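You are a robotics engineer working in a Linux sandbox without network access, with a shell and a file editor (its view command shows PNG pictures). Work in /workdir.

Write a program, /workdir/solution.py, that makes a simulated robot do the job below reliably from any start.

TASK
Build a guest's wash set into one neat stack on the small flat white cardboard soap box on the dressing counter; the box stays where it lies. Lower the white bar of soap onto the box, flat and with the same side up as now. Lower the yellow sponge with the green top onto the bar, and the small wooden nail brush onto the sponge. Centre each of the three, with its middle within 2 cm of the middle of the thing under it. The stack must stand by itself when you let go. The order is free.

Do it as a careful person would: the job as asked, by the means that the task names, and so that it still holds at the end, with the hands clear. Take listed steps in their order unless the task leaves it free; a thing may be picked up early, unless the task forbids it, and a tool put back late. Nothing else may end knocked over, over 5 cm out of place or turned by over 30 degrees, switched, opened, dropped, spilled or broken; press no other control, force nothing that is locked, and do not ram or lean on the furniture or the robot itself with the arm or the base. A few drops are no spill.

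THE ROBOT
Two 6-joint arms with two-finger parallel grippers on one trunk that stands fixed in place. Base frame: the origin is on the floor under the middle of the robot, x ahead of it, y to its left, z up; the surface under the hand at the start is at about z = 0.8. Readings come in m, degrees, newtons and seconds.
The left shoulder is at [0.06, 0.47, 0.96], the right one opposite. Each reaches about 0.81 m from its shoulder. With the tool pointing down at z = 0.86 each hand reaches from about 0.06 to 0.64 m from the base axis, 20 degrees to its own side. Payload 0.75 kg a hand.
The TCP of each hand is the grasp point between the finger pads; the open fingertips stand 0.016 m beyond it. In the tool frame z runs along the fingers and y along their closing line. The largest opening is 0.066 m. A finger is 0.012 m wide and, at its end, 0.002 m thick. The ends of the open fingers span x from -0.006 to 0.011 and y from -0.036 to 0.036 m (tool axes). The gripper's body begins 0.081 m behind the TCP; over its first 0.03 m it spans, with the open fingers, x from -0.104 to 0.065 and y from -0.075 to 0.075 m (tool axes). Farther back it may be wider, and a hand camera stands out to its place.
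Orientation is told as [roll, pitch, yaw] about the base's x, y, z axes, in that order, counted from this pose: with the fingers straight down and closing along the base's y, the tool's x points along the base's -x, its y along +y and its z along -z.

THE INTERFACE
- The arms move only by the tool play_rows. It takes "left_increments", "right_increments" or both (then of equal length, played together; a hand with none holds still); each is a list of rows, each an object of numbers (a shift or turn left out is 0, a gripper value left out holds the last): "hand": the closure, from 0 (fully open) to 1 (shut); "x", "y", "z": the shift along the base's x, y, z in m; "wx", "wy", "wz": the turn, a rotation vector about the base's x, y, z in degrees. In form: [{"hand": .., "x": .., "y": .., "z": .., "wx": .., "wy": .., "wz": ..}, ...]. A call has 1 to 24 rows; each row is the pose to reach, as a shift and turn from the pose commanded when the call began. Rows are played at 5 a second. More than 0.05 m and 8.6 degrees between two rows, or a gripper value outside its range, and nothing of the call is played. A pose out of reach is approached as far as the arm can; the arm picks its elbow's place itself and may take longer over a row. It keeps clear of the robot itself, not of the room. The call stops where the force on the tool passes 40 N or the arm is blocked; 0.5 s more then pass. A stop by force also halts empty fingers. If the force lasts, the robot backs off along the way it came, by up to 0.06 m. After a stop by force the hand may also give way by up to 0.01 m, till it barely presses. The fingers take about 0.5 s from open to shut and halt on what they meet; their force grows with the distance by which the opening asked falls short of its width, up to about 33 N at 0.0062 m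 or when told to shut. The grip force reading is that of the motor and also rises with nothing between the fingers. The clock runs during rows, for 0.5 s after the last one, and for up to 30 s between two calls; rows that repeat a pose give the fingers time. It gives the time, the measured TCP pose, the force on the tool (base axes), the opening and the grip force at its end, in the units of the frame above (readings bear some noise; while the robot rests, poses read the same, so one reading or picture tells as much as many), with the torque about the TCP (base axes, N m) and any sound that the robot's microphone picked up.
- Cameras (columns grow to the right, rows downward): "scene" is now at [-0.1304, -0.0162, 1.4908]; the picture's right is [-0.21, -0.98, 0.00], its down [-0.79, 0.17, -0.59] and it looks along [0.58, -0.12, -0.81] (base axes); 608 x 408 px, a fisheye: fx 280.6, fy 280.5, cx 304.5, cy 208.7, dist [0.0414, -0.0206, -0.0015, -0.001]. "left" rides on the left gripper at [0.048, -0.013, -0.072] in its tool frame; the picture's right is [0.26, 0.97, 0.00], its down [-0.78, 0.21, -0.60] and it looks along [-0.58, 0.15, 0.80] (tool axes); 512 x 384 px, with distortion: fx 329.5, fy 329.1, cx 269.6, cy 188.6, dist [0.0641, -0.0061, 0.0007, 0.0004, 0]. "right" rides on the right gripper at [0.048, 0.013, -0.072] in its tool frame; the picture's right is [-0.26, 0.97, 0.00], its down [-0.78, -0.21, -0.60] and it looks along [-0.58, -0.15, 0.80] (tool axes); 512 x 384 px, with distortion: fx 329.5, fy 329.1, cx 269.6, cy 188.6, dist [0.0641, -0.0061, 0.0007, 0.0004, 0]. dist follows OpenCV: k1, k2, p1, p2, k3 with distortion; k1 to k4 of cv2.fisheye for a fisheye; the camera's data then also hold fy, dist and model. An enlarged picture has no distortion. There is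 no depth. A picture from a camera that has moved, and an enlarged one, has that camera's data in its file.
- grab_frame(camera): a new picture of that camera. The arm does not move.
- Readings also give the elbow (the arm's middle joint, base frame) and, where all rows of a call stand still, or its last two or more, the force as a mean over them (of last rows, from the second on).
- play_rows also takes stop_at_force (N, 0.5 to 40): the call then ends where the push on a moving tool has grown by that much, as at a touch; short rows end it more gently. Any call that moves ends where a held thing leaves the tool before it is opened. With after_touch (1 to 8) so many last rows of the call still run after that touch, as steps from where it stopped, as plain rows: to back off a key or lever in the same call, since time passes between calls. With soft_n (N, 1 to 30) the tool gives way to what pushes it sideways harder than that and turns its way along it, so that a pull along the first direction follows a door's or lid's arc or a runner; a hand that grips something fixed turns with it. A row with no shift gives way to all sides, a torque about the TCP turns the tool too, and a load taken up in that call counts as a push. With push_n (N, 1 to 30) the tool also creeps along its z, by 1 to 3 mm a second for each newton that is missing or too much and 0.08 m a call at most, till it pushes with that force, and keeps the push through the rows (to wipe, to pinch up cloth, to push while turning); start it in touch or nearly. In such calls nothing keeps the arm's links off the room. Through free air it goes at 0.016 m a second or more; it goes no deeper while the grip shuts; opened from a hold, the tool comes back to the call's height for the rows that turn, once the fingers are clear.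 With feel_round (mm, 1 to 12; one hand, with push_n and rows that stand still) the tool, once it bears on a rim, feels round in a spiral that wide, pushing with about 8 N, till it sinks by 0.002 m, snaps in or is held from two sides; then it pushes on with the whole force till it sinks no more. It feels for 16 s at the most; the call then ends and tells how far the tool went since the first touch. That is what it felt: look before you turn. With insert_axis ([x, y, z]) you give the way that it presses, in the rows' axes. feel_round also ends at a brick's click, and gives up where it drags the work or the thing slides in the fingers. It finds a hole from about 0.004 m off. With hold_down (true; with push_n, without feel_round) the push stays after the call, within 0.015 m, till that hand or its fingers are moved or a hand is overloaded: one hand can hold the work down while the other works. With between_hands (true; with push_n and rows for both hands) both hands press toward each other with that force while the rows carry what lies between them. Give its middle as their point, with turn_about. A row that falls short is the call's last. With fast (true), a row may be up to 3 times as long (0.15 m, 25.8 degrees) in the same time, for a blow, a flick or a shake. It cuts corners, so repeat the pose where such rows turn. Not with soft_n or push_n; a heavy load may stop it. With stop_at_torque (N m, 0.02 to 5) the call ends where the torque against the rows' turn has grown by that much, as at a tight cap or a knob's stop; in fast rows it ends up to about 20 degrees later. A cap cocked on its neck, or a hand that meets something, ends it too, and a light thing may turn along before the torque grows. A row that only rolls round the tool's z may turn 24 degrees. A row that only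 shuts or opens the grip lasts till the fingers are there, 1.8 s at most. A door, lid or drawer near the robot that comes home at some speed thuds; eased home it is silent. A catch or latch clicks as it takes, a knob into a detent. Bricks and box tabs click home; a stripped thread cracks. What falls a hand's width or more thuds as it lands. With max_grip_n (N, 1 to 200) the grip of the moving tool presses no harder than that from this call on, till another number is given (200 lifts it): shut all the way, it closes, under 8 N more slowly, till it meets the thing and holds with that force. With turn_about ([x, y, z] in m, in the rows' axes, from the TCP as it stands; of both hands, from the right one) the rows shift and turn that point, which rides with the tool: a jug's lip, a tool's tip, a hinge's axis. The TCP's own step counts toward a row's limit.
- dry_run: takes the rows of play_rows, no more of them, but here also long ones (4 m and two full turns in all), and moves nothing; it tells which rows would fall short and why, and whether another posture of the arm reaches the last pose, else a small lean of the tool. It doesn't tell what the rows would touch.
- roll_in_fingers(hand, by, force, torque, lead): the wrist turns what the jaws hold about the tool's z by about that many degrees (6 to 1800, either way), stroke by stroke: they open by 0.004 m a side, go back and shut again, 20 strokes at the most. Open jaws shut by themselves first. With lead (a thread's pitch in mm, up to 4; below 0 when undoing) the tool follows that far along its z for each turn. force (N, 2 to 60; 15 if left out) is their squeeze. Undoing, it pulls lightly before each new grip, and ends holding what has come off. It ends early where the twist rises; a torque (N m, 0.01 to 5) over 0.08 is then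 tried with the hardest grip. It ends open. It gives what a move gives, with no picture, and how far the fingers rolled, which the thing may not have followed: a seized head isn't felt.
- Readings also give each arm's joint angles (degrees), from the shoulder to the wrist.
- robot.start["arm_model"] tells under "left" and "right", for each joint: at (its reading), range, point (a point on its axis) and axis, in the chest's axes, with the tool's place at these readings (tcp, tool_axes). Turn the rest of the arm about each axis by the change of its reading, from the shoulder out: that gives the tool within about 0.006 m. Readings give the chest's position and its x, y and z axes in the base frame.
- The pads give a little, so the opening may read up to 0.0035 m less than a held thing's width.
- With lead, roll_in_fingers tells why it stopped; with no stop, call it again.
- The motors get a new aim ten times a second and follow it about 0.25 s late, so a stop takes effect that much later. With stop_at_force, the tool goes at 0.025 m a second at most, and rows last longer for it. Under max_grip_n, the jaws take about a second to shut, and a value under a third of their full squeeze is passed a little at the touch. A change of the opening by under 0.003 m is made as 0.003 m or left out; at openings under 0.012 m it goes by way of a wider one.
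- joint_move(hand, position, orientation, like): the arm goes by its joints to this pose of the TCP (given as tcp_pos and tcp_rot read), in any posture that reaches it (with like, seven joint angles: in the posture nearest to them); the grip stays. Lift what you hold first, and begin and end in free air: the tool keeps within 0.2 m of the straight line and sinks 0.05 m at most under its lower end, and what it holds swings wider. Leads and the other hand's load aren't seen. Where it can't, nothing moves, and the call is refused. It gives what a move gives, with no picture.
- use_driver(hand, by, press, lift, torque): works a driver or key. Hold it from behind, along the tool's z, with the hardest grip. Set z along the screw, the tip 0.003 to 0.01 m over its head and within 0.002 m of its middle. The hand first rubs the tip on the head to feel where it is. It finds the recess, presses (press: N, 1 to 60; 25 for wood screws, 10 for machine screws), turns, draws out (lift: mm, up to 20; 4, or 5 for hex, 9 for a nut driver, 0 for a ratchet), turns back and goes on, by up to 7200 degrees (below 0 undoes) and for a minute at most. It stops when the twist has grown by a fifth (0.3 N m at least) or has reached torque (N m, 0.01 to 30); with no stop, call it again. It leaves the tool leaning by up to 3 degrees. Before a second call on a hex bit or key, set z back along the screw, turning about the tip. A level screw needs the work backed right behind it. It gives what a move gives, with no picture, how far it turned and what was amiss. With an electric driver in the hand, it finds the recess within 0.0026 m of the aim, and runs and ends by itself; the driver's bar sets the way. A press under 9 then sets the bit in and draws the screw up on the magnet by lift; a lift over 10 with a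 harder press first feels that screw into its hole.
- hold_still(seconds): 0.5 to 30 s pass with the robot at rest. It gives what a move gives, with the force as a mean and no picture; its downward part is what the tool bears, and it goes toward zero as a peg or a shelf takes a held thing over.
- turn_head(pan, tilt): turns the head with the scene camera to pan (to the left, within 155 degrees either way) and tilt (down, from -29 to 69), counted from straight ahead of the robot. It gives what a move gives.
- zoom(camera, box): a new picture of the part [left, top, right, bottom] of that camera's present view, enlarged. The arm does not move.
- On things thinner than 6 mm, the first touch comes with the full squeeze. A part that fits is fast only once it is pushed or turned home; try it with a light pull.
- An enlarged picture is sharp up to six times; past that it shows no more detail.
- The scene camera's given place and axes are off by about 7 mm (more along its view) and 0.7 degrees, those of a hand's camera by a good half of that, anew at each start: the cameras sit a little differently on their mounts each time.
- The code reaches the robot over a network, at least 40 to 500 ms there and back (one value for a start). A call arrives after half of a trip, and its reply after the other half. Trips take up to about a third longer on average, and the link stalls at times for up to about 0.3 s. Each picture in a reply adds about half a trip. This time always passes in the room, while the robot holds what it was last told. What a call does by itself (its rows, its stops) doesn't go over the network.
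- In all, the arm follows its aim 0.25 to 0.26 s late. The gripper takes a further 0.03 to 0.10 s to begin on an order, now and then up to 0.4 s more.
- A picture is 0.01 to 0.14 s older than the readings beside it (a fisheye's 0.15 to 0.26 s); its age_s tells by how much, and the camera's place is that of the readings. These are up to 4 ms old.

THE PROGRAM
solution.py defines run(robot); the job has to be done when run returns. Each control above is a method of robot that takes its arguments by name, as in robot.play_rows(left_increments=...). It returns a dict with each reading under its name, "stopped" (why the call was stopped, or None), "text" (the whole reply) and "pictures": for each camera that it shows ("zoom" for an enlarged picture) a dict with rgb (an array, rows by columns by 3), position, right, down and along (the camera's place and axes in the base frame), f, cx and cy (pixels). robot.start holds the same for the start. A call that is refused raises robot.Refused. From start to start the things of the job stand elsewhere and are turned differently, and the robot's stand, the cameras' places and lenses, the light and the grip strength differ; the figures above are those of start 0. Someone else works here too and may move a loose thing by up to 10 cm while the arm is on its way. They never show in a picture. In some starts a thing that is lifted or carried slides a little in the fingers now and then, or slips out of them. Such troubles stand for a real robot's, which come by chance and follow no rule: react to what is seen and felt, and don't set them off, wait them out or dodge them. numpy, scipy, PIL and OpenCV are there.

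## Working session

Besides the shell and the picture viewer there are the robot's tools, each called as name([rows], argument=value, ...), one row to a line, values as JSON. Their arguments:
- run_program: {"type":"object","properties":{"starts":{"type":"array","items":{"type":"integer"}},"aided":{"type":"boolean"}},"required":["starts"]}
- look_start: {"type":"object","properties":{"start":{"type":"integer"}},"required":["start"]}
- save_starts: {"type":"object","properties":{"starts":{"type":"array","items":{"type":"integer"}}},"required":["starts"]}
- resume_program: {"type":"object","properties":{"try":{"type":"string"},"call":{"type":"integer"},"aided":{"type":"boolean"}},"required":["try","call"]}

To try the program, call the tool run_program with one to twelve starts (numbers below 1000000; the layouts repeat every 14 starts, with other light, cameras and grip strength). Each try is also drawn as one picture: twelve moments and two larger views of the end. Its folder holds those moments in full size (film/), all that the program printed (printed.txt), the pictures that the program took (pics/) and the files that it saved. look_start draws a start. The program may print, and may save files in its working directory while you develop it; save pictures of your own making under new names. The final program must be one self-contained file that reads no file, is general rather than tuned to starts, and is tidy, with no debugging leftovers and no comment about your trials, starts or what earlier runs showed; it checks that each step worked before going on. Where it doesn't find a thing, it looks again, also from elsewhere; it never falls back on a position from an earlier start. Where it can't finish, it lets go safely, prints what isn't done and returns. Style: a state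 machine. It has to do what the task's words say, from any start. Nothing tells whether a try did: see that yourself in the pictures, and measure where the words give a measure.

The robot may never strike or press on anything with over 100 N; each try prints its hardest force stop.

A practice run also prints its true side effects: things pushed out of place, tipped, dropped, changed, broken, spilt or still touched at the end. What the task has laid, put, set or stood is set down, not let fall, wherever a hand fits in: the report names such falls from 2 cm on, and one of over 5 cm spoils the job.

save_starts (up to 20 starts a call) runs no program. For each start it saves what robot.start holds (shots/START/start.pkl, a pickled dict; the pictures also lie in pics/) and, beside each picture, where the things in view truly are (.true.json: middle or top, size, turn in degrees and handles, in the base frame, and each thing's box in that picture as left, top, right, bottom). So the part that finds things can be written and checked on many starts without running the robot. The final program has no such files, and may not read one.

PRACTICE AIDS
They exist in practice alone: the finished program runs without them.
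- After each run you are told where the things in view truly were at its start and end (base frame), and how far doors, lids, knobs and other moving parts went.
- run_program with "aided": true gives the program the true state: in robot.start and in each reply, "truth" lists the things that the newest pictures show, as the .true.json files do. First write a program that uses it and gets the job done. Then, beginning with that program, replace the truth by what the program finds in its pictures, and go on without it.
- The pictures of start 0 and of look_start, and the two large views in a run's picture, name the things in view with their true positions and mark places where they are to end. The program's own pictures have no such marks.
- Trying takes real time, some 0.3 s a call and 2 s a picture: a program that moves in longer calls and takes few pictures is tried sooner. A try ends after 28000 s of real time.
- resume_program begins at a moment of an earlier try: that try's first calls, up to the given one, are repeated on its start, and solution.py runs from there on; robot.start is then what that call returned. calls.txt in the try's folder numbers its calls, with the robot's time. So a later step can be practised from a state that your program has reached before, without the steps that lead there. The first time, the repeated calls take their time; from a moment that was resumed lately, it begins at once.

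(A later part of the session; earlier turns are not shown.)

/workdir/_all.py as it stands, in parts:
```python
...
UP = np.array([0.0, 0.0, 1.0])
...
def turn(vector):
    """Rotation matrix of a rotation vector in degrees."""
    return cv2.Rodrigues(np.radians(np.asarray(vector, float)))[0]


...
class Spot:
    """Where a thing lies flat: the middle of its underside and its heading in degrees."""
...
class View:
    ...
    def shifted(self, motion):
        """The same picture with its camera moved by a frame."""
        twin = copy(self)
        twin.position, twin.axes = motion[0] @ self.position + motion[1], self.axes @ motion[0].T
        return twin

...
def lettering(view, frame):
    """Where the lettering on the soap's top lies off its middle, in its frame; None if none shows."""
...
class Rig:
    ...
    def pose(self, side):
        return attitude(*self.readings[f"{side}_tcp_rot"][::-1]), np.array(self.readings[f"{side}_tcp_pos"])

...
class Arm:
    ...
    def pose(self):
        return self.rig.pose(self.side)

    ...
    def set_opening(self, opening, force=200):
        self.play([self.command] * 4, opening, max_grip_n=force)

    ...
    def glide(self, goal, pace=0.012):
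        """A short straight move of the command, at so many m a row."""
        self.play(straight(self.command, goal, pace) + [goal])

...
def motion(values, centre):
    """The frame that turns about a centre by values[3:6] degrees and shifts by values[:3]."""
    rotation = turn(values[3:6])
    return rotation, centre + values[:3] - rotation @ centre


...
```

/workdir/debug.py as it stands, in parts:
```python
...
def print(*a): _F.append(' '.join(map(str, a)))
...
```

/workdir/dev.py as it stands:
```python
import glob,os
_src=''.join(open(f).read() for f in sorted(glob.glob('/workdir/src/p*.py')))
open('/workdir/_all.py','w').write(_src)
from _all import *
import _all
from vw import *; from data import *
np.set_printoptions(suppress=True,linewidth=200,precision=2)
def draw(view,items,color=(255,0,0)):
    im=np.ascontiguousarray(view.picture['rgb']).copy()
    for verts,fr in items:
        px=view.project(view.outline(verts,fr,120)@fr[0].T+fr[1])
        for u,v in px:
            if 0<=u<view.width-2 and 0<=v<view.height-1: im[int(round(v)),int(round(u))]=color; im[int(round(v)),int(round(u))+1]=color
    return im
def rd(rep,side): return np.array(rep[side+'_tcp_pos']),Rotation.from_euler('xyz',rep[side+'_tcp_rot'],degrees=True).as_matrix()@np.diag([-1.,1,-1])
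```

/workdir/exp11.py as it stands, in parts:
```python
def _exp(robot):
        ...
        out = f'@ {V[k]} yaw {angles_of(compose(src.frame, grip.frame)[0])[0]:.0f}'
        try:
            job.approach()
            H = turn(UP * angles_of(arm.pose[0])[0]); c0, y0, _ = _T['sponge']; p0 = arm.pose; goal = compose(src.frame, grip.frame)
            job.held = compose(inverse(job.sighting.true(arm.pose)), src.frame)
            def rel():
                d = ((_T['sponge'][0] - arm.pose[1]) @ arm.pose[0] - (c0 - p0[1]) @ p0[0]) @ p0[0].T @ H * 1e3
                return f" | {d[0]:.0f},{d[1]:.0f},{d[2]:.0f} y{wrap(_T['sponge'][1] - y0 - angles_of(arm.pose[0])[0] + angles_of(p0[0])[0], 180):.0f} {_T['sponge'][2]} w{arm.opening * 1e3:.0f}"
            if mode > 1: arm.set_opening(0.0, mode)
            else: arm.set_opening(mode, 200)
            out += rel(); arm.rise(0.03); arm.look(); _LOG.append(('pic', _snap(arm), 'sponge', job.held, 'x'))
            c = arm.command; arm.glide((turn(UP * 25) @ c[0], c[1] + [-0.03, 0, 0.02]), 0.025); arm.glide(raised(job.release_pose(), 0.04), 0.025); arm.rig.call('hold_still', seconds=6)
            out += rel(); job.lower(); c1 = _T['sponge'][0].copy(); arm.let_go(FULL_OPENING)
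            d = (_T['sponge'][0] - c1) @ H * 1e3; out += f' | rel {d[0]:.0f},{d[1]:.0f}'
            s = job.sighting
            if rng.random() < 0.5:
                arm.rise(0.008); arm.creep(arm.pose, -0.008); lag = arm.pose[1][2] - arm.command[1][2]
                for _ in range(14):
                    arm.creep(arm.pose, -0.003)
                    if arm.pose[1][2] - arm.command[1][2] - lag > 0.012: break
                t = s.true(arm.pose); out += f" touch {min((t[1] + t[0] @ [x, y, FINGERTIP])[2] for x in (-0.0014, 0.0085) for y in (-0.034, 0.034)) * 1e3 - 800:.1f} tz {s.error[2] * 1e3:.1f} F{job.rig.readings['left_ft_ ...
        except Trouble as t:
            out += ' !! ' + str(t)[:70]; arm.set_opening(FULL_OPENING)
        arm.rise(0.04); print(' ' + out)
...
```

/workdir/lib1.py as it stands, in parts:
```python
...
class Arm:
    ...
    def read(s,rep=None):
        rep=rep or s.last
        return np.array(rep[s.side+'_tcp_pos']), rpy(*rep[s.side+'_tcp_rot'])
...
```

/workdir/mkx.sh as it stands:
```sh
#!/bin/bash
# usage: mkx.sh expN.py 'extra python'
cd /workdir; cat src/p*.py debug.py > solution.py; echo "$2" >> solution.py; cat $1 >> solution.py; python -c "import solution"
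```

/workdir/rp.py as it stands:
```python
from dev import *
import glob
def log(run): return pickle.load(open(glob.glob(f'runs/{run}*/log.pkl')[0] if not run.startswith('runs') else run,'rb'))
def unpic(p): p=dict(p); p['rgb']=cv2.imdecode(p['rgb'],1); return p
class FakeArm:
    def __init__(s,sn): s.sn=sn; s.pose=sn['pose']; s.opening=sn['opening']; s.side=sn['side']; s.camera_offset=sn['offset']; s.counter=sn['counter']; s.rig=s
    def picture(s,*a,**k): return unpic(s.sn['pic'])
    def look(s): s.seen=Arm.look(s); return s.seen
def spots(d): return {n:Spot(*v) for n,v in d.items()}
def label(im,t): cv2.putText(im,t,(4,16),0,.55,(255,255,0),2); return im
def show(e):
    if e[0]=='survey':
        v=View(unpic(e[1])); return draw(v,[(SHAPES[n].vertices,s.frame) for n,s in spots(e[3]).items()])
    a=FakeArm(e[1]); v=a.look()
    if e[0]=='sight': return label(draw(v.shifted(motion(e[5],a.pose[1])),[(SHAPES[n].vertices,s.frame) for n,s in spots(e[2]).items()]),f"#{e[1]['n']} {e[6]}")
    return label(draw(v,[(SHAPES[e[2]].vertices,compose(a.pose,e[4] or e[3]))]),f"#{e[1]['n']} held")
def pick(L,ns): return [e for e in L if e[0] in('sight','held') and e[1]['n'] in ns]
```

```bash
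cd /workdir; for s in 31 34 36 39; do grep -h '^ @' runs/018_start$s/log.txt | sed "s/^ @/$s/" ; done | sort -k2,5 -s | cut -c1-170
```

```text
31 (-8, 0.023, 0.008, 4) yaw -138 | -0,-1,1 y-2 +1 w46 | 0,-1,-2 y-3 +2 w42 | rel -1,-0 touch 14.7 tz -1.5 F4
31 (-8, 0.023, 0.008, 4) yaw -121 | 0,-2,1 y-2 +1 w46 | -1,-1,-1 y-3 +3 w41 | rel -2,-3
34 (-8, 0.023, 0.008, 4) yaw -134 | 1,-0,2 y-2 +1 w46 | 0,-1,-9 y-1 +15 w38 | rel -4,0 touch -3.1 tz -6.2 F13
34 (-8, 0.023, 0.008, 4) yaw -145 | -1,-1,4 y-5 +2 w39 | -2,-2,-4 y-3 +8 w33 !! a move was stopped: stopped in row 8 (left hand): the force on the too
36 (-8, 0.023, 0.008, 4) yaw -46 | 1,1,2 y1 +0 w38 | 0,2,-1 y-0 +2 w35 | rel -1,0 touch 9.7 tz -0.5 F6
36 (-8, 0.023, 0.008, 4) yaw -131 | -0,3,3 y-2 +2 w39 | -1,2,-3 y-1 +5 w36 | rel -4,-3
39 (-8, 0.023, 0.008, 4) yaw -145 | 0,-0,1 y-2 +1 w39 | -1,-1,-4 y-2 +5 w36 | rel -3,-2 touch 1.4 tz -3.0 F15
39 (-8, 0.023, 0.008, 4) yaw -152 | 1,1,3 y-2 +1 w40 | -0,0,-3 y-2 +4 w35 | rel -3,-1
31 (0, 0.025, 0.008, 0.036) yaw 152 !! a move was stopped: stopped in row 3 (left hand): the held thing left 
31 (0, 0.025, 0.008, 0.036) yaw -129 | 1,-2,1 y-4 +1 w35 | 0,-2,-6 y-1 +11 w35 | rel -4,-1 touch 9.7 tz -2.5 F3
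34 (0, 0.025, 0.008, 0.036) yaw -132 | 0,-0,1 y-3 +1 w37 | -1,-1,-4 y0 +7 w37 | rel -3,1
34 (0, 0.025, 0.008, 0.036) yaw -42 | -0,1,1 y1 +1 w37 | 1,0,-2 y-1 +5 w37 | rel -4,-0
36 (0, 0.025, 0.008, 0.036) yaw -46 | 0,0,0 y2 +0 w37 | 1,1,-2 y2 +4 w37 | rel -2,-1 touch 7.0 tz -0.8 F4
36 (0, 0.025, 0.008, 0.036) yaw -135 | -0,-0,1 y-1 +0 w37 | -1,0,-3 y-1 +4 w37 | rel -3,-1 touch -0.5 tz -2.0 F10
39 (0, 0.025, 0.008, 0.036) yaw -141 | 1,-1,1 y-2 +0 w37 | 0,-1,-1 y-2 +2 w37 | rel -2,-1 touch 1.6 tz -2.3 F10
39 (0, 0.025, 0.008, 0.036) yaw -149 | 0,-0,0 y-2 +0 w37 | -1,0,-1 y-3 +2 w37 | rel -2,0
31 (0, 0.025, 0.008, 4) yaw 151 | -2,-2,3 y-2 +0 w37 | -3,-2,1 y-1 +1 w37 | rel -2,-2 touch 14.1 tz 1.0 F0
31 (0, 0.025, 0.008, 4) yaw -119 | -0,-0,3 y-5 +1 w44 | -1,1,-5 y-3 +10 w40 | rel -4,-0 touch -1.7 tz -2.8 F3
34 (0, 0.025, 0.008, 4) yaw -131 | 0,-2,2 y-3 +1 w44 | -0,-2,-6 y-1 +11 w37 | rel -4,-0
34 (0, 0.025, 0.008, 4) yaw -109 | -0,1,2 y-2 +0 w41 | -2,0,-2 y1 +5 w38 | rel -2,0
36 (0, 0.025, 0.008, 4) yaw -132 | 0,3,2 y-6 +1 w32 | -1,2,0 y-5 +2 w32 | rel -3,-4
36 (0, 0.025, 0.008, 4) yaw -136 | -0,2,4 y-9 +1 w35 | -1,2,1 y-8 +3 w30 | rel -4,-2 touch -0.3 tz -2.0 F10
39 (0, 0.025, 0.008, 4) yaw -139 | -1,1,2 y-6 +2 w32 | -2,1,1 y-6 +3 w32 | rel -3,-2
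39 (0, 0.025, 0.008, 4) yaw -141 | -1,-2,1 y-3 +1 w36 | -2,-1,-1 y-3 +1 w36 | rel -2,-2 touch 2.0 tz -1.5 F8
31 (0, 0.025, 0.016, 0.036) yaw 154 | 1,-0,2 y1 +0 w35 | 1,0,-4 y2 +6 w35 | rel -3,1
31 (0, 0.025, 0.016, 0.036) yaw -126 !! a move was stopped: stopped in row 1 (left hand): the held thing left 
34 (0, 0.025, 0.016, 0.036) yaw -139 !! a move was stopped: stopped in row 3 (left hand): the held thing left 
34 (0, 0.025, 0.016, 0.036) yaw 161 !! a move was stopped: stopped in row 3 (left hand): the held thing left 
36 (0, 0.025, 0.016, 0.036) yaw -137 | 1,1,3 y-0 +0 w37 | -0,1,-1 y-0 +2 w37 | rel -2,1 touch -0.7 tz -2.4 F10
36 (0, 0.025, 0.016, 0.036) yaw -134 | 0,1,2 y-1 +0 w37 | -1,0,-1 y-0 +2 w37 | rel -1,0 touch -0.4 tz -1.9 F9
39 (0, 0.025, 0.016, 0.036) yaw -152 | 1,-2,1 y-2 +0 w37 | -0,-1,-0 y-1 +1 w37 | rel -1,-0
39 (0, 0.025, 0.016, 0.036) yaw -149 | 0,-0,1 y-1 +0 w37 | 2,-1,-16 y-0 +20 w36 !! a move was stopped: stopped in row 2 (left hand): the held thing left 
31 (12, 0.027, 0.008, 0.036) yaw 153 !! a move was stopped: stopped in row 1 (left hand): the held thing left 
31 (12, 0.027, 0.008, 0.036) yaw 144 !! a move was stopped: stopped in row 1 (left hand): the held thing left 
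34 (12, 0.027, 0.008, 0.036) yaw -141 | -1,-1,1 y-4 +0 w37 | -0,-1,-1 y-4 +2 w37 !! a move was stopped: stopped in row 8 (left hand): the force on the too
34 (12, 0.027, 0.008, 0.036) yaw -154 | 1,-1,2 y-1 +0 w37 !! a move was stopped: stopped in row 5 (left hand): the held thing left 
36 (12, 0.027, 0.008, 0.036) yaw -135 | -0,-0,1 y-3 +0 w37 | -3,-1,-14 y-4 +21 w37 !! a move was stopped: stopped in row 2 (left hand): the held thing left 
36 (12, 0.027, 0.008, 0.036) yaw -49 | 1,0,0 y2 +1 w37 | 2,-0,-1 y2 +3 w37 | rel -3,4
39 (12, 0.027, 0.008, 0.036) yaw -135 | 1,-1,0 y-1 +1 w37 | 1,-0,-0 y-1 +2 w37 | rel -3,-1
39 (12, 0.027, 0.008, 0.036) yaw -141 | 1,-0,0 y-1 +1 w37 | 1,-1,-1 y-1 +2 w37 | rel -2,2 touch 0.5 tz -0.8 F14
31 (12, 0.027, 0.008, 4) yaw -135 | -1,2,2 y-1 +0 w43 | -1,2,-3 y-3 +3 w37 | rel -1,-0 touch 15.9 tz -7.8 F-0
31 (12, 0.027, 0.008, 4) yaw 154 | -5,-0,4 y-5 +0 w30 | -6,1,-1 y-2 +6 w23 | rel -2,-0 touch 16.4 tz -0.9 F3
34 (12, 0.027, 0.008, 4) yaw -42 | -0,-0,2 y2 +1 w38 | 0,-0,-1 y2 +3 w38 | rel -4,0
34 (12, 0.027, 0.008, 4) yaw -46 | 0,-1,0 y1 +1 w41 | 0,-0,-1 y2 +2 w41 | rel -2,1
36 (12, 0.027, 0.008, 4) yaw -43 | -5,1,1 y-3 +0 w35 | -4,0,-12 y-0 +18 w24 | rel -1,1
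36 (12, 0.027, 0.008, 4) yaw -44 | -2,-2,2 y-2 +0 w34 | -1,-2,-17 y2 +26 w25 | rel -1,-1
39 (12, 0.027, 0.008, 4) yaw -146 | -3,-1,2 y-10 +0 w31 | -7,-1,-1 y-2 +4 w22 | rel -2,-1
39 (12, 0.027, 0.008, 4) yaw -150 | 0,1,3 y-2 +0 w40 | -3,1,-11 y-0 +20 w26 | rel -2,1 touch 0.5 tz -0.0 F10
31 (12, 0.027, 0.016, 4) yaw 155 | 1,-0,2 y1 +1 w38 | 6,2,-13 y3 +20 w38 | rel -1,0
31 (12, 0.027, 0.016, 4) yaw 145 | -1,-1,1 y0 +1 w38 | -1,-0,-2 y-1 +2 w38 | rel -1,-1
34 (12, 0.027, 0.016, 4) yaw -45 | -0,-1,1 y3 +0 w37 | -0,-1,-4 y3 +5 w38 | rel -2,1 touch 10.6 tz -1.2 F5
34 (12, 0.027, 0.016, 4) yaw -148 | -1,-1,2 y-6 +0 w35 | -1,-2,0 y-6 +1 w35 | rel -2,-1
36 (12, 0.027, 0.016, 4) yaw -44 | 1,1,1 y3 +0 w38 | 1,0,-1 y2 +2 w38 | rel -2,-1
36 (12, 0.027, 0.016, 4) yaw -46 | -1,0,1 y2 +1 w38 | -1,0,-1 y2 +2 w38 | rel -2,-1
39 (12, 0.027, 0.016, 4) yaw -143 | 1,-2,0 y-1 +0 w38 | 0,-3,-3 y1 +4 w38 | rel -3,1 touch 0.2 tz -0.5 F14
39 (12, 0.027, 0.016, 4) yaw -152 | 2,-2,2 y-1 +0 w38 | 1,-2,-2 y-0 +4 w38 | rel -2,1
31 (22, 0.028, 0.008, 4) yaw -138 | 0,-1,3 y-2 +1 w42 !! the left hand fell short
31 (22, 0.028, 0.008, 4) yaw -131 | -0,-1,2 y-3 +1 w40 !! the left hand fell short
34 (22, 0.028, 0.008, 4) yaw -136 | 2,-2,2 y-3 +0 w39 | 1,-1,0 y-3 +1 w39 | rel -3,-3 touch 0.4 tz 2.9 F13
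34 (22, 0.028, 0.008, 4) yaw -108 | -0,-1,3 y-5 +0 w38 | -1,-1,0 y-3 +3 w38 | rel -2,-1
36 (22, 0.028, 0.008, 4) yaw -48 | 1,-0,5 y3 +1 w38 | 2,-1,3 y3 +0 w38 | rel -3,3 touch 4.5 tz -0.3 F3
36 (22, 0.028, 0.008, 4) yaw -136 | -1,-0,2 y-1 +0 w38 | -1,-0,-1 y-0 +4 w38 | rel -1,-4 touch 0.7 tz 4.1 F14
39 (22, 0.028, 0.008, 4) yaw -139 | -0,-2,1 y-1 +0 w39 | -3,-1,-14 y4 +24 w27 | rel -1,-3 touch 1.2 tz 0.2 F14
39 (22, 0.028, 0.008, 4) yaw -147 | 0,-0,2 y-1 +0 w40 | -1,-0,-0 y-0 +2 w36 | rel -2,1
```

```bash
cd /workdir && python - <<'E'
s=open('exp11.py').read()
s=s.replace("""            if mode > 1: arm.set_opening(0.0, mode)
            else: arm.set_opening(mode, 200)
""","""            for m in mode:
                if m > 1: arm.set_opening(0.0, m)
                else: arm.set_opening(m, 200)
""").replace("rng.random() < 0.5:","False:").replace(""" w{arm.opening * 1e3:.0f}\"""",""" w{arm.opening * 1e3:.0f} f{job.rig.readings['left_grip_force']:.0f}\"""")
s=s.replace("arm.glide((turn(UP * 25) @ c[0], c[1] + [-0.03, 0, 0.02]), 0.025)","arm.glide((turn(UP * 25) @ c[0], c[1] + [-0.03, 0.02, 0.01]), 0.025)")
open('exp11.py','w').write(s)
E
./mkx.sh exp11.py 'VARIANTS=[(13,.027,.014,(4,)),(13,.027,.014,(8,)),(13,.027,.014,(14,)),(13,.027,.014,(.036,6)),(13,.027,.008,(8,)),(13,.027,.008,(14,)),(13,.027,.014,(.026,)),(20,.028,.012,(8,))]'
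```

```text
(no output)
```

run_program(starts=[36,39,35], aided=true)

```text
start 36: the program ran to its end; ended at 1005 s after 821 calls; force stops 0; side effects: none; picture: runs/019_start36/film.png
truly, at the start (base frame, m): bar of soap middle [0.493, -0.02, 0.815], turned 0.0 degrees; soap box middle [0.5, 0.11, 0.817], turned -90.0 degrees; sponge middle [0.409, 0.195, 0.816]; nail brush middle [0.331, -0.007, 0.817], turned 0.0 degrees; pink hair roller middle [0.605, -0.615, 0.834], turned -90.0 degrees; pink hair roller middle [0.62, -0.55, 0.834], turned -90.0 degrees; top right drawer middle [0.492, -0.65, 0.668], slid to 0.0 (shut 0.0, open 0.41); dryer switch middle [0.652, 0.171, 0.847], slid to -0.0 (shut 0.0, open 0.014); hand mirror middle [0.642, -0.75, 0.806], turned -48.0 degrees; powder brush middle [0.65, 0.39, 0.873], turned -90.0 degrees; lid middle [0.625, -0.425, 0.848], turned -80.0 degrees; top middle drawer middle [0.492, 0.28, 0.667], slid to 0.0 (shut 0.0, open 0.41); body butter jar middle [0.625, -0.425, 0.825], turned -80.0 degrees; roller heater switch middle [0.735, -0.674, 0.862], slid to 0.0 (shut 0.0, open 0.018); gold ring middle [0.62, -0.02, 0.807], turned -90.0 degrees; trinket dish middle [0.62, -0.02, 0.809], turned -90.0 degrees
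truly, at the end (base frame, m): bar of soap middle [0.493, -0.02, 0.815], turned 0.0 degrees; soap box middle [0.5, 0.11, 0.817], turned -90.0 degrees; sponge middle [0.417, 0.198, 0.816]; nail brush middle [0.331, -0.007, 0.817], turned 0.0 degrees; top middle drawer middle [0.492, 0.28, 0.667], slid to 0.0 (shut 0.0, open 0.41); dryer switch middle [0.652, 0.171, 0.847], slid to -0.0 (shut 0.0, open 0.014); gold ring middle [0.62, -0.02, 0.807], turned -90.0 degrees; trinket dish middle [0.62, -0.02, 0.809], turned -90.0 degrees; powder brush middle [0.65, 0.39, 0.873], turned -90.0 degrees; plum hair dryer middle [0.687, 0.227, 0.833], turned -90.0 degrees; lid middle [0.625, -0.425, 0.848], turned -80.0 degrees; silver bangle middle [0.585, -0.135, 0.806], turned -90.0 degrees; body butter jar middle [0.625, -0.425, 0.825], turned -80.0 degrees; pink hair roller middle [0.62, -0.55, 0.834], turned -90.0 degrees; pink hair roller middle [0.605, -0.615, 0.834], turned -90.0 degrees; toothbrush head middle [0.714, -0.395, 0.992], turned -90.0 degrees
truly, parts that move: top right drawer slides from 0 (shut) to 410 (open) mm: 0 at the start, 0 to 0 on the way, 0 at the end; dryer switch slides from 0 (shut) to 14 (open) mm: -0 at the start, -0 to -0 on the way, -0 at the end; top middle drawer slides from 0 (shut) to 410 (open) mm: 0 at the start, 0 to 0 on the way, 0 at the end; roller heater switch slides from 0 (shut) to 18 (open) mm: 0 at the start, 0 to 0 on the way, 0 at the end; toothbrush button slides from 0 (shut) to 2 (open) mm: -0 at the start, -0 to -0 on the way, -0 at the end; wide counter drawer slides from 0 (shut) to 410 (open) mm: 0 at the start, 0 to 0 on the way, 0 at the end; second middle drawer slides from 0 (shut) to 410 (open) mm: 0 at the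 start, 0 to 0 on the way, 0 at the end

start 39: the program ran to its end; ended at 1149 s after 793 calls; force stops 0; side effects: none; picture: runs/019_start39/film.png
truly, at the start (base frame, m): bar of soap middle [0.399, -0.025, 0.815], turned 0.0 degrees; soap box middle [0.465, 0.119, 0.817], turned 172.0 degrees; sponge middle [0.353, 0.139, 0.816]; nail brush middle [0.475, 0.047, 0.817], turned 0.0 degrees; dryer switch middle [0.652, 0.221, 0.847], slid to -0.0 (shut 0.0, open 0.014); silver bangle middle [0.585, -0.085, 0.806], turned -90.0 degrees; powder brush middle [0.65, 0.44, 0.873], turned -90.0 degrees; wide counter drawer middle [0.491, -0.14, 0.685], slid to 0.0 (shut 0.0, open 0.41); gold ring middle [0.62, 0.03, 0.807], turned -90.0 degrees; trinket dish middle [0.62, 0.03, 0.809], turned -90.0 degrees; top middle drawer middle [0.492, 0.33, 0.667], slid to 0.0 (shut 0.0, open 0.41)
truly, at the end (base frame, m): bar of soap middle [0.399, -0.025, 0.815], turned 0.0 degrees; soap box middle [0.465, 0.119, 0.817], turned 172.0 degrees; sponge middle [0.354, 0.139, 0.816]; nail brush middle [0.475, 0.047, 0.817], turned 0.0 degrees; gold ring middle [0.62, 0.03, 0.807], turned -90.0 degrees; trinket dish middle [0.62, 0.03, 0.809], turned -90.0 degrees; top middle drawer middle [0.492, 0.33, 0.667], slid to 0.0 (shut 0.0, open 0.41); silver bangle middle [0.585, -0.085, 0.806], turned -90.0 degrees; dryer switch middle [0.652, 0.221, 0.847], slid to -0.0 (shut 0.0, open 0.014); wide counter drawer middle [0.491, -0.14, 0.685], slid to 0.0 (shut 0.0, open 0.41); lid middle [0.625, -0.375, 0.848], turned -80.0 degrees; pink hair roller middle [0.62, -0.5, 0.834], turned -90.0 degrees; body butter jar middle [0.625, -0.375, 0.825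], turned -80.0 degrees; pink hair roller middle [0.605, -0.565, 0.834], turned -90.0 degrees; toothbrush head middle [0.714, -0.345, 0.992], turned -90.0 degrees; toothbrush button middle [0.7, -0.345, 0.904], slid to -0.0 (shut 0.0, open 0.002)
truly, parts that move: dryer switch slides from 0 (shut) to 14 (open) mm: -0 at the start, -0 to -0 on the way, -0 at the end; wide counter drawer slides from 0 (shut) to 410 (open) mm: 0 at the start, 0 to 0 on the way, 0 at the end; top middle drawer slides from 0 (shut) to 410 (open) mm: 0 at the start, 0 to 0 on the way, 0 at the end; toothbrush button slides from 0 (shut) to 2 (open) mm: -0 at the start, -0 to -0 on the way, -0 at the end

start 35: the program ran to its end; ended at 1323 s after 808 calls; force stops 0; side effects: none; picture: runs/019_start35/film.png
truly, at the start (base frame, m): bar of soap middle [0.498, 0.005, 0.815], turned 0.0 degrees; soap box middle [0.416, 0.115, 0.817], turned 166.0 degrees; sponge middle [0.429, 0.208, 0.816]; nail brush middle [0.321, 0.028, 0.817], turned 0.0 degrees; silver bangle middle [0.585, -0.135, 0.806], turned -90.0 degrees; gold ring middle [0.62, -0.02, 0.807], turned -90.0 degrees; trinket dish middle [0.62, -0.02, 0.809], turned -90.0 degrees; powder brush middle [0.65, 0.39, 0.873], turned -90.0 degrees; dryer switch middle [0.652, 0.171, 0.847], slid to -0.0 (shut 0.0, open 0.014); wide counter drawer middle [0.491, -0.19, 0.685], slid to 0.0 (shut 0.0, open 0.41); top middle drawer middle [0.492, 0.28, 0.667], slid to 0.0 (shut 0.0, open 0.41); comb middle [0.64, -0.265, 0.802], turned -52.0 degrees; plum hair dryer middle [0.687, 0.227, 0.833], turned -90.0 degrees; cleaner start key middle [0.757, -0.17, 0.902], slid to -0.0 (shut 0.0, open 0.002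)
truly, at the end (base frame, m): bar of soap middle [0.498, 0.005, 0.815], turned 0.0 degrees; soap box middle [0.416, 0.115, 0.817], turned 166.0 degrees; sponge middle [0.426, 0.208, 0.816]; nail brush middle [0.321, 0.028, 0.817], turned 0.0 degrees; dryer switch middle [0.652, 0.171, 0.847], slid to -0.0 (shut 0.0, open 0.014); top middle drawer middle [0.492, 0.28, 0.667], slid to 0.0 (shut 0.0, open 0.41); powder brush middle [0.65, 0.39, 0.873], turned -90.0 degrees; plum hair dryer middle [0.687, 0.227, 0.833], turned -90.0 degrees; gold ring middle [0.62, -0.02, 0.807], turned -90.0 degrees; trinket dish middle [0.62, -0.02, 0.809], turned -90.0 degrees; lid middle [0.625, -0.425, 0.848], turned -80.0 degrees; body butter jar middle [0.625, -0.425, 0.825], turned -80.0 degrees; silver bangle middle [0.585, -0.135, 0.806], turned -90.0 degrees; pink hair roller middle [0.62, -0.55, 0.834], turned -90.0 degrees; pink hair roller middle [0.605, -0.615, 0.834], turned -90.0 degrees; toothbrush head middle [0.714, -0.395, 0.992], turned -90.0 degrees
truly, parts that move: dryer switch slides from 0 (shut) to 14 (open) mm: -0 at the start, -0 to -0 on the way, -0 at the end; wide counter drawer slides from 0 (shut) to 410 (open) mm: 0 at the start, 0 to 0 on the way, 0 at the end; top middle drawer slides from 0 (shut) to 410 (open) mm: 0 at the start, 0 to 0 on the way, 0 at the end; cleaner start key slides from 0 (shut) to 2 (open) mm: -0 at the start, -0 to -0 on the way, -0 at the end; toothbrush button slides from 0 (shut) to 2 (open) mm: -0 at the start, -0 to -0 on the way, -0 at the end; second middle drawer slides from 0 (shut) to 410 (open) mm: 0 at the start, 0 to 0 on the way, 0 at the end
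```

```bash
cd /workdir; for s in 35 36 39; do grep -h '^ @' runs/019_start$s/log.txt | sed "s/^ @/$s/" ; done | sort -k2,6 -s | sed 's/0\.0/./g; s/a move was stopped: stopped in row//' | cut -c1-150
```

```text
35 (13, .27, .08, (14,)) yaw 46 | 2,-1,2 y3 +2 w15 f12 | 3,0,-0 y2 +3 w15 f12 | rel -5,1
35 (13, .27, .08, (14,)) yaw 48 | -3,-0,4 y2 +3 w12 f11 | -3,4,7 y-3 +3 w7 f17 | rel -5,-0
36 (13, .27, .08, (14,)) yaw -142 | -3,4,1 y-4 +2 w9 f13 | -4,2,0 y-2 +3 w8 f13 | rel -3,1
36 (13, .27, .08, (14,)) yaw -50 | -6,-0,1 y0 +2 w9 f14 | -6,-1,-1 y1 +5 w9 f14 | rel -3,-0
39 (13, .27, .08, (14,)) yaw -143 | -4,2,1 y-4 +2 w8 f15 | -4,2,0 y-4 +3 w8 f14 | rel -5,0
39 (13, .27, .08, (14,)) yaw -154 | 2,-1,2 y4 +2 w15 f12 | 1,-1,1 y5 +2 w15 f12 | rel -5,-4
35 (13, .27, .08, (8,)) yaw 47 | -5,-0,4 y1 +0 w14 f5 | -5,0,3 y-3 +0 w14 f5 | rel -3,2
35 (13, .27, .08, (8,)) yaw 48 | -0,1,2 y-0 +0 w27 f5 | -0,2,-3 y0 +7 w25 f5 | rel -2,-1
36 (13, .27, .08, (8,)) yaw -137 | -5,2,0 y-2 +2 w13 f6 | -5,2,-2 y-2 +4 w13 f7 | rel -2,-2
36 (13, .27, .08, (8,)) yaw -143 | -3,2,1 y-2 +1 w13 f6 | -5,2,-1 y-1 +3 w13 f7 | rel -4,1
39 (13, .27, .08, (8,)) yaw -137 | -5,0,3 y-3 +1 w15 f5 | -5,1,2 y-3 +3 w15 f5 | rel -3,1
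39 (13, .27, .08, (8,)) yaw -139 | -5,-2,1 y-3 +1 w14 f5 | -6,-2,0 y-3 +3 w15 f5 | rel -3,-3
35 (13, .27, .14, (.26,)) yaw 49 !!  4 (left hand): the held thing left 
35 (13, .27, .14, (.26,)) yaw 48 | 3,1,2 y4 +0 w24 f6 | 2,0,-1 y-1 +2 w25 f5 | rel -4,2
36 (13, .27, .14, (.26,)) yaw -51 | 2,1,1 y2 +0 w27 f5 | 3,2,-2 y3 +1 w27 f5 | rel -3,-1
36 (13, .27, .14, (.26,)) yaw -141 | -0,1,1 y-3 +0 w28 f4 | -1,1,0 y-2 +1 w28 f4 | rel -4,-0
39 (13, .27, .14, (.26,)) yaw -155 | 1,-1,1 y-4 +0 w28 f5 | 0,-2,-1 y-4 +2 w27 f5 | rel -4,1
39 (13, .27, .14, (.26,)) yaw -155 | 2,-1,2 y-2 +0 w28 f5 | 2,-2,-1 y-2 +2 w27 f5 | rel -4,1
35 (13, .27, .14, (.36, 6)) yaw 46 | -1,2,0 y0 +0 w32 f4 | -0,2,-1 y-1 +1 w32 f4 | rel -3,0
35 (13, .27, .14, (.36, 6)) yaw 48 | 0,2,0 y-0 +1 w30 f4 | 1,2,-8 y2 +13 w29 f4 | rel -2,1
36 (13, .27, .14, (.36, 6)) yaw -135 | 1,-0,0 y-1 +0 w32 f4 | 0,-0,-0 y-1 +1 w31 f4 | rel -4,-1
36 (13, .27, .14, (.36, 6)) yaw -50 | 2,1,1 y2 +1 w34 f3 | 2,-0,-2 y-0 +2 w33 f4 | rel -4,0
39 (13, .27, .14, (.36, 6)) yaw -152 | 1,-2,1 y-4 +0 w33 f3 | 3,-2,-14 y-0 +22 w29 f3 | rel -2,0
39 (13, .27, .14, (.36, 6)) yaw -153 | 0,-3,1 y-4 +0 w31 f4 | 0,-2,-1 y-4 +2 w30 f4 | rel -4,0
35 (13, .27, .14, (14,)) yaw 46 | 2,-0,2 y3 +1 w16 f11 | 3,0,-0 y3 +3 w15 f12 | rel -5,1
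35 (13, .27, .14, (14,)) yaw 47 | 4,1,2 y4 +2 w16 f11 | 4,1,0 y4 +2 w15 f12 | rel -4,2
36 (13, .27, .14, (14,)) yaw -50 | 5,1,4 y-3 +1 w16 f12 | 5,1,1 y-3 +2 w15 f12 | rel -3,-1
36 (13, .27, .14, (14,)) yaw -50 | 3,1,3 y-1 +2 w15 f11 | 3,2,-2 y-2 +4 w14 f13 | rel -7,-0
39 (13, .27, .14, (14,)) yaw -147 | 3,-2,1 y-1 +0 w15 f13 | 3,-1,-2 y1 +3 w15 f12 | rel -6,-1
39 (13, .27, .14, (14,)) yaw -155 | 1,-1,3 y6 +3 w14 f13 | 1,-0,-3 y4 +5 w14 f12 | rel -6,-0
35 (13, .27, .14, (4,)) yaw 45 | 1,-1,2 y-1 +0 w38 f3 | 1,-1,-1 y1 +4 w38 f3 | rel -1,0
35 (13, .27, .14, (4,)) yaw 45 | -1,0,1 y1 +0 w39 f2 | -1,1,-2 y1 +3 w36 f3 | rel -2,2
36 (13, .27, .14, (4,)) yaw -49 | 1,0,2 y1 +0 w39 f2 | 2,0,-1 y2 +1 w36 f3 | rel -1,-0
36 (13, .27, .14, (4,)) yaw -49 | -0,-0,3 y-2 +0 w40 f2 | 1,0,1 y2 +2 w37 f3 | rel -2,-1
39 (13, .27, .14, (4,)) yaw -154 | -0,-2,1 y-0 +0 w38 f2 | -1,-3,-1 y1 +2 w38 f3 | rel -3,0
39 (13, .27, .14, (4,)) yaw -157 | 1,0,1 y0 +0 w39 f2 | 1,-0,-1 y1 +2 w36 f3 | rel -2,-0
35 (13, .27, .14, (8,)) yaw 46 | 1,1,2 y-1 +1 w27 f4 | 2,1,-1 y-1 +1 w25 f5 | rel -4,1
35 (13, .27, .14, (8,)) yaw 48 | 1,-0,2 y-1 +1 w26 f5 | 1,0,-0 y-2 +2 w25 f5 | rel -4,0
36 (13, .27, .14, (8,)) yaw -48 | 3,0,2 y-2 +2 w23 f6 | 4,1,-2 y4 +5 w20 f6 | rel -5,-1
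36 (13, .27, .14, (8,)) yaw -143 | -3,2,1 y-2 +1 w13 f6 | -5,1,-1 y-1 +3 w13 f7 | rel -4,-0
39 (13, .27, .14, (8,)) yaw -135 | 2,-2,2 y-2 +1 w27 f5 | 2,-1,-1 y-3 +2 w26 f5 | rel -3,0
39 (13, .27, .14, (8,)) yaw -155 | 2,-2,3 y-3 +0 w26 f5 | 2,-2,-0 y-2 +1 w26 f5 | rel -4,0
35 (20, .28, .12, (8,)) yaw 45 | 3,-2,2 y-3 +1 w27 f5 | 3,-1,-1 y-3 +3 w25 f5 | rel -3,0
35 (20, .28, .12, (8,)) yaw 47 | 2,-2,3 y3 +0 w27 f5 | 3,-1,-0 y-2 +5 w27 f5 | rel -3,0
36 (20, .28, .12, (8,)) yaw -143 | 2,0,0 y5 +1 w26 f6 | 1,-0,-0 y4 +2 w22 f6 | rel -4,0
36 (20, .28, .12, (8,)) yaw -145 | 2,1,1 y5 +0 w24 f6 | -0,0,-6 y0 +13 w21 f6 | rel -5,0
39 (20, .28, .12, (8,)) yaw -135 | 1,-2,1 y-4 +1 w28 f5 | 2,-3,-13 y-4 +28 w22 f5 | rel -3,-1
39 (20, .28, .12, (8,)) yaw -153 | 0,-1,1 y3 +1 w27 f6 | 0,-2,-0 y-3 +1 w26 f5 | rel -5,-1
```

```bash
cd /workdir && grep -h '^ @' runs/018_start31/log.txt | tail -2 | cut -c1-120; cat > t_slip.py <<'E'
from rp import *
import sys
for f in sorted(glob.glob('runs/0*/log.pkl')):
    if f[5:8] in ('018','019'): continue
    try: C=[e for e in log(f) if e[0]=='call']
    except Exception: continue
    for i,e in enumerate(C):
        if 'left the tool' in str(e[4].get('stopped')) and 'left the tool' not in str(C[i-1][4].get('stopped')):
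            side='left' if '(left' in e[4]['stopped'] else 'right'
            g=max(k for k in range(i) if any(r.get('hand')==1.0 for r in C[k][3].get(side+'_increments',[])))
            p=np.array(C[g][4][side+'_tcp_pos']); n=min(C[g][6],key=lambda k:np.linalg.norm(C[g][6][k][0]-p))
            q=np.array(e[4][side+'_tcp_pos']); end=C[min(i+8,len(C)-1)][6][n]
            print(f[5:-8],n,'dt %.1f'%(e[4]['clock']-C[g][4]['clock']),'move',np.round((q-p)*1e3),e[4]['stopped'][8:17],'lands',np.round((end[0]-C[g][6][n][0])*1e3),'tilt',end[2])
E
python t_slip.py
cat > t_let.py <<'E'
from rp import *
import sys
for r in sys.argv[1:]:
  for f in sorted(glob.glob(f'runs/{r}*/log.pkl')):
    out=[];last=0;t=None
    for e in log(f):
        if e[0]=='sight' and list(e[2])==['soap']:
            if e[4][3]=='find' and out: print(f[5:-8],'tilt',t,' '.join(out)); out=[]
            a=FakeArm(e[1]); v=a.look().shifted(motion(e[5],a.pose[1])); t=e[1]['truth']['soap'][2]
            o=lettering(v,Spot(*e[2]['soap']).frame); out.append('-' if o is None else '%.1f'%(o[1]*1e3))
    print(f[5:-8],'tilt',t,' '.join(out))
E
python t_let.py 016 017_start32 017_start34 017_start35 017_start36 017_start37 017_start38 017_start39
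```

```text
 @ (0, 0.025, 0.008, 0.036) yaw -129 | 1,-2,1 y-4 +1 w35 | 0,-2,-6 y-1 +11 w35 | rel -4,-1 touch 9.7 tz -2.5 F3
 @ (22, 0.028, 0.008, 4) yaw -131 | -0,-1,2 y-3 +1 w40 !! the left hand fell short
016_start28 tilt 0 -0.5 -0.5 -0.5 -0.5 -0.4 -0.4 -0.2 -0.5 -0.5 -0.2
016_start29 tilt 0 0.5 0.7 1.0 1.0 0.9 1.0 0.9 1.0 1.0
016_start30 tilt 0 -0.5 -0.6 -0.5 -0.5 -0.5 -0.4 -0.5 -0.0 -0.4
016_start30 tilt 0 -0.2 -0.3 -0.2 -0.3 -0.3 -0.3 -0.2 -0.2 -0.3 -0.5 -0.3 -0.2
016_start31 tilt 0 0.0 -0.2 0.1 0.3 0.1 0.4 0.8 0.2 0.2
016_start31 tilt 0 0.4 0.4 -
016_start31 tilt 0 0.0 -0.0 -0.1 -0.1 -0.2 -0.1 0.0 0.2 0.2
017_start32 tilt 0 -0.5 0.6
017_start32 tilt 0 -0.3 -0.2 -0.2 -0.2 -0.2 -0.2 0.1 -0.1 -0.1 0.4
017_start34 tilt 0 -0.1 -0.2 -0.2 -0.2 -0.2 -0.3 -0.0 0.1 -0.5 -0.4
017_start34 tilt 11 3.1 2.9 2.8 2.7 2.5 2.4 3.2 2.2 2.2 2.1 2.4
017_start34 tilt 11 -2.7 -3.0 -3.1 -3.1 -3.1 -3.2 -3.2 -3.2 -3.3 -3.6
017_start35 tilt 0 -0.1 -0.0 0.0 -0.1 -0.1 -0.0 -0.0 -0.1 -0.1 -0.0 -0.0
017_start36 tilt 0 0.0 -0.2 -0.5 -0.3 -0.1 -0.6 -0.5 -0.2 -0.0 -0.5
017_start36 tilt 0 -0.6 -0.3 -0.4 -0.1 -0.2 -0.1 0.4 0.4 0.2 0.5
017_start37 tilt 0 0.6 0.6 -0.1 0.0 0.1 0.2 0.1 -0.2 -0.4
017_start37 tilt 0 -0.3 -0.8 -0.3 -0.2 -0.3 -0.6 -0.7 -0.1 -0.2 -0.0
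017_start38 tilt 0 -0.2 -0.1 -0.4 -0.4 -0.3 -0.4 -0.5 -0.5 -0.4 -0.4 -0.6 -0.6
017_start38 tilt 11 -0.4 -3.1
017_start38 tilt 11 -3.2 -3.3 -3.3 -3.0 -3.1 -3.0 -3.0 -3.2 -3.3 -3.1 -3.4
017_start38 tilt 11 -2.4 -2.1 -2.0 -2.4 -2.4 -2.3 -2.9 -2.4 -2.9 -2.8
017_start39 tilt 0 0.2 0.1 -0.1 0.3 0.8 0.5 0.0 0.2 -0.1 0.2Traceback (most recent call last):
  File "/workdir/t_slip.py", line 11, in <module>
    p=np.array(C[g][4][side+'_tcp_pos']); n=min(C[g][6],key=lambda k:np.linalg.norm(C[g][6][k][0]-p))
                                                ~~~~^^^
IndexError: tuple index out of range
```

```bash
cd /workdir && sed -i "s/if f\[5:8\] in ('018','019'): continue/if f[5:8] in ('018','019'): continue\n    if len([e for e in log(f) if e[0]=='call' and len(e)>6])==0: continue/" t_slip.py && python t_slip.py; grep -l "left the tool" runs/00*/log.txt runs/01[0-7]*/log.txt | tr '\n' ' '
```

```text
012_start3 sponge dt 52.2 move [ 5. -0. -2.] in row 1  lands [-1.  0.  0.] tilt +0
016_start28 brush dt 11.2 move [33. 87. 42.] in row 8  lands [28. 61.  0.] tilt 0
016_start29 brush dt 6.8 move [-0. -1. 22.] in row 3  lands [-91.  27. -95.] tilt 0
017_start34 soap dt 9.3 move [-13. -21.  68.] in row 6  lands [ 4. -8.  0.] tilt 11
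017_start36 sponge dt 9.8 move [  7.  -7. 110.] in row 10 lands [ 38. -23.   0.] tilt +0
runs/008_start6/log.txt runs/012_start3/log.txt runs/016_start28/log.txt runs/016_start29/log.txt runs/017_start34/log.txt runs/017_start36/log.txt 
```

```bash
cd /workdir && cat > t_ridge.py <<'E'
from rp import *
rows=[]
for f in sorted(glob.glob('runs/0*/log.pkl')):
    if f[5:8] in ('018','019'): continue
    C=[e for e in log(f) if e[0]=='call' and len(e)>6 and e[2]=='zoom']
    seen=set()
    for e in C:
        T=e[6]
        if len(T)<4 or T['sponge'][0][2]<.87: continue
        F=turn(UP*T['soap'][1]); s=(T['sponge'][0]-T['soap'][0])@F*1e3; b=(T['brush'][0]-T['soap'][0])@F*1e3
        k=(tuple(np.round(s[:2])),b[2]>40)
        if k in seen: continue
        seen.add(k)
        rows.append((b[2]>40,b[1] if b[2]>40 else s[1],f"{f[5:-8]} soap t{T['soap'][2]} sponge {s[0]:.0f},{s[1]:.0f} {T['sponge'][2]}"+(f" brush {b[0]:.0f},{b[1]:.0f} t{T['brush'][2]}" if b[2]>40 else '')))
for r in sorted(rows): print(r[2])
E
python t_ridge.py
```

```text
017_start34 soap t11 sponge -2,-7 +6
016_start31 soap t0 sponge 1,-7 +0
017_start38 soap t0 sponge -2,-4 +0
017_start37 soap t0 sponge 1,-0 +1
017_start36 soap t0 sponge -1,0 +0
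016_start28 soap t0 sponge -3,0 +0
016_start29 soap t0 sponge -0,2 +2
016_start30 soap t0 sponge 6,6 +5
017_start35 soap t0 sponge -5,6 +5
017_start32 soap t0 sponge -3,7 +5
017_start39 soap t0 sponge 6,10 +4
017_start34 soap t0 sponge -5,-3 +0 brush -3,-10 t1
016_start31 soap t0 sponge -22,8 +1 brush -2,-7 t1
017_start37 soap t0 sponge 1,-1 +0 brush 2,-6 t1
016_start29 soap t0 sponge -1,12 +1 brush 1,-5 t2
017_start38 soap t0 sponge -4,-3 +0 brush -1,-2 t1
016_start28 soap t0 sponge -3,1 +2 brush -4,2 t4
017_start32 soap t0 sponge -1,6 +4 brush 4,6 t8
016_start30 soap t0 sponge 5,5 +3 brush 8,6 t9
017_start39 soap t0 sponge 5,11 +5 brush 5,8 t10
017_start36 soap t0 sponge -2,1 +5 brush -1,12 t11
017_start35 soap t0 sponge -3,3 +4 brush -8,13 t11
```

```bash
cd /workdir && cat > t_low.py <<'E'
from rp import *
import sys,re
for r in sys.argv[1:]:
  for f in sorted(glob.glob(f'runs/{r}*/log.pkl')):
    C={e[1]:e for e in log(f) if e[0]=='call'}; txt=open(f[:-3]+'txt').read()
    for m in re.finditer(r' MOVE (\w+) (\w+)(?:(?! MOVE).)*? LOWER #(\d+).*? RE\w+ #(\d+)',txt,re.S):
        n,side,a,b=m[1],m[2],int(m[3]),int(m[4]); out=[]
        end=C[min(b+2,max(C))][6][n][0]
        for k in range(a-1,b+1):
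            e=C[k]
            if e[2]!='play_rows': continue
            p=np.array(e[4][side+'_tcp_pos']); cmd=C[k+1][5][side][1] if k+1 in C else p
            c=e[6][n][0]; out.append(f"{(c[2]-end[2])*1e3:.0f}/{(p[2]-cmd[2])*1e3:.0f}/{np.linalg.norm((c-end)[:2])*1e3:.0f}")
        print(f[14:-8],n[:3],'%.0f'%(end[2]*1e3),' '.join(out))
E
python t_low.py 017_start32 017_start34 017_start35 017_start36 017_start37 017_start39
```

```text
32 soa 849 31/-29/4 20/-5/3 16/-4/0 6/-4/1 4/-6/2 5/-6/0 4/-4/0 2/-5/1 1/-5/1 0/-3/1 0/-2/1 0/-0/1 0/2/1 0/-4/1
32 spo 879 60/-7/2 28/-3/2 22/-3/4 11/-6/4 11/-4/4 10/-3/4 6/-4/4 5/-4/4 2/-6/4
32 bru 817 26/-8/4 12/-2/2 3/-4/3 1/0/4 1/5/4 1/9/4 1/11/4 1/14/4 1/16/4 1/11/4
32 bru 912 23/-27/9 12/-11/10 14/-12/8 12/-5/8 12/-4/7 10/-4/7 7/-5/9 4/-6/8 2/-6/8 1/-5/8 1/-4/7 -1/-3/8 -1/-1/7 -1/1/7 -2/2/7 -2/-3/7
34 soa 815 94/-1/3 38/4/1 25/4/1 17/4/1 15/2/1 12/1/1 11/1/1 9/2/1 7/1/2 6/3/2 5/4/1 4/5/1 3/6/1 2/7/1 0/7/0 0/9/0 0/4/0
34 soa 849 60/0/1 23/-0/1 11/-3/0 4/-5/0 4/-5/2 3/-4/3 3/-2/3 1/-1/1 1/1/1 0/2/1 0/-4/1
34 spo 879 78/-5/6 34/0/6 25/1/5 15/-1/5 9/-4/4 9/-2/6 6/-4/4 4/-2/5
34 bru 913 14/-24/3 -1/-11/4 0/-12/2 0/-5/2 0/-3/2 0/-1/2 -1/0/1 -1/2/1 -2/-3/1
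35 soa 849 35/-22/5 21/-2/2 14/-3/1 4/-4/2 5/-5/1 5/-5/0 2/-4/2 0/-5/2 0/-4/1 0/-2/1 0/0/1 0/2/1 0/-3/1
35 spo 879 54/-11/2 30/-1/4 19/-3/4 12/-3/4 11/-3/5 9/-3/4 7/-2/4 6/-2/4 2/-4/4 1/-3/4
35 bru 911 32/-20/9 20/-7/9 20/-4/8 11/-2/7 10/-2/6 7/-2/6 5/-3/7 4/-2/7 2/-3/7 1/-1/6 0/0/7 -1/1/7 -2/3/7 -2/3/7 -1/1/7
36 soa 815 42/-36/8 10/-6/6 6/-8/3 0/-7/2 0/-6/1 0/-3/1 0/-1/1 0/-5/1
36 soa 849 51/-10/6 20/-5/4 12/-8/3 8/-7/2 6/-7/1 5/-6/1 1/-7/3 1/-5/3 0/-5/3 0/-3/0 0/-1/0 0/0/1 0/-5/1
36 spo 880 65/4/4 41/9/2 21/9/1 12/8/2 11/6/1 8/5/1 6/5/1 3/4/1 4/6/0 1/6/1
36 bru 817 29/-19/4 25/-3/1 21/0/1 8/-2/1 8/-2/1 7/-1/2 6/-0/2 4/0/1 4/2/1 3/3/1 1/3/0 0/4/0 0/-0/0
36 bru 912 45/0/5 29/4/7 15/4/6 8/5/5 6/5/5 2/4/5 2/5/6 0/6/5 0/7/5 0/9/5 -2/9/6 -4/9/5 -3/11/5 -2/9/5
37 soa 815 28/-24/7 24/-8/4 24/-8/1 18/-4/2 13/-4/3 12/-4/2 10/-4/2 8/-4/2 6/-4/0 4/-4/2 1/-5/3 0/-4/3 0/-3/0 0/-1/0 0/1/0 0/3/0 0/-2/0
37 soa 849 22/-27/9 11/-4/4 4/-5/4 0/-2/4 0/0/3 0/2/1 0/4/1 0/6/1 0/8/1 0/2/1
37 spo 880 56/-8/4 29/-2/3 18/-5/3 14/-5/1 12/-6/1 11/-7/1 9/-6/2 9/-5/2 5/-7/2 4/-6/2 3/-5/1 2/-4/1
37 bru 913 44/-8/1 23/-3/3 16/-4/4 7/-5/3 3/-6/3 1/-7/3 1/-5/4 -1/-5/4 -2/-4/4 -2/-2/4 -2/-4/3
39 bru 817 41/-1/1 22/-1/1 12/-1/1 4/-1/1 3/-2/2 3/-2/0 1/-2/0 1/-0/0 1/2/0 0/3/0 0/5/0 0/-0/0
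39 soa 849 40/-22/5 16/-4/4 11/-4/3 3/-4/2 1/-4/3 1/-3/3 0/-2/2 0/0/2 0/2/1 0/4/1 0/-2/1
39 spo 879 72/-6/6 23/-2/7 15/-3/5 6/-4/5 4/-5/4 3/-3/5 3/-3/5 1/-4/5 1/-3/5 1/-3/5
39 bru 912 48/-8/1 22/-4/4 12/-7/5 8/-6/6 6/-6/7 5/-5/7 3/-4/5 1/-5/5 0/-4/5 -1/-3/5 -2/-2/5 -2/-0/5 -3/1/6 -2/-3/6
```

```bash
cd /workdir && cat > t_low2.py <<'E'
from rp import *
import sys,re
S=[]
for r in sys.argv[1:]:
  for f in sorted(glob.glob(f'runs/{r}*/log.pkl')):
    C={e[1]:e for e in log(f) if e[0]=='call'}; txt=open(f[:-3]+'txt').read()
    for m in re.finditer(r' MOVE (\w+) (\w+)(?:(?! MOVE).)*? LOWER #(\d+).*? RE\w+ #(\d+)',txt,re.S):
        n,side,a,b=m[1],m[2],int(m[3]),int(m[4]); end=C[min(b+2,max(C))][6][n][0]
        z=[(C[k][4][side+'_tcp_pos'][2]*1e3,C[k+1][5][side][1][2]*1e3,(C[k][6][n][0][2]-end[2])*1e3) for k in range(a+1,b+1) if C[k][2]=='play_rows' and k+1 in C]
        S.append((f[5:-8],n,np.array(z)))
free=[];cont=[]
for f,n,z in S:
    for i in range(len(z)):
        for j in range(i-1,-1,-1):
            if z[j,1]-z[i,1]>5.5:
                if z[j,1]-z[i,1]<8: (free if z[i,2]>1.5 else cont if z[j,2]<.6 else []).append((round(z[j,0]-z[i,0],1),round(z[j,1]-z[i,1],1),n[:3],round(z[i,2]),f[-2:]))
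                break
print(len(free),[tuple(map(str,x)) for x in sorted(free)[:12]].__str__().replace("'",''))
print(len(cont),[tuple(map(str,x)) for x in sorted(cont)[::-1][:12]].__str__().replace("'",''))
E
python t_low2.py 016 017
```

```text
143 [(0.1, 7.1, bru, 13, 31), (0.5, 6.4, bru, 2, 29), (0.7, 7.5, bru, 12, 31), (1.1, 6.2, soa, 12, 30), (1.2, 5.7, bru, 2, 29), (1.2, 7.6, bru, 12, 32), (1.3, 6.1, bru, 12, 31), (1.5, 5.7, bru, 3, 30), (1.6, 6.2, bru, 3, 30), (2.0, 6.2, bru, 3, 30), (2.4, 5.5, soa, 2, 33), (2.4, 6.0, spo, 5, 31)]
37 [(5.3, 6.3, bru, -2, 37), (4.1, 5.9, bru, -4, 36), (3.3, 6.0, bru, -3, 36), (2.9, 6.1, bru, -2, 35), (2.8, 5.8, bru, -2, 30), (2.3, 6.0, bru, -3, 39), (2.1, 6.3, bru, -2, 29), (2.0, 6.1, soa, 0, 37), (2.0, 6.0, bru, -2, 39), (1.9, 6.1, bru, -1, 34), (1.9, 5.7, bru, -2, 36), (1.6, 7.5, soa, 0, 37)]
```

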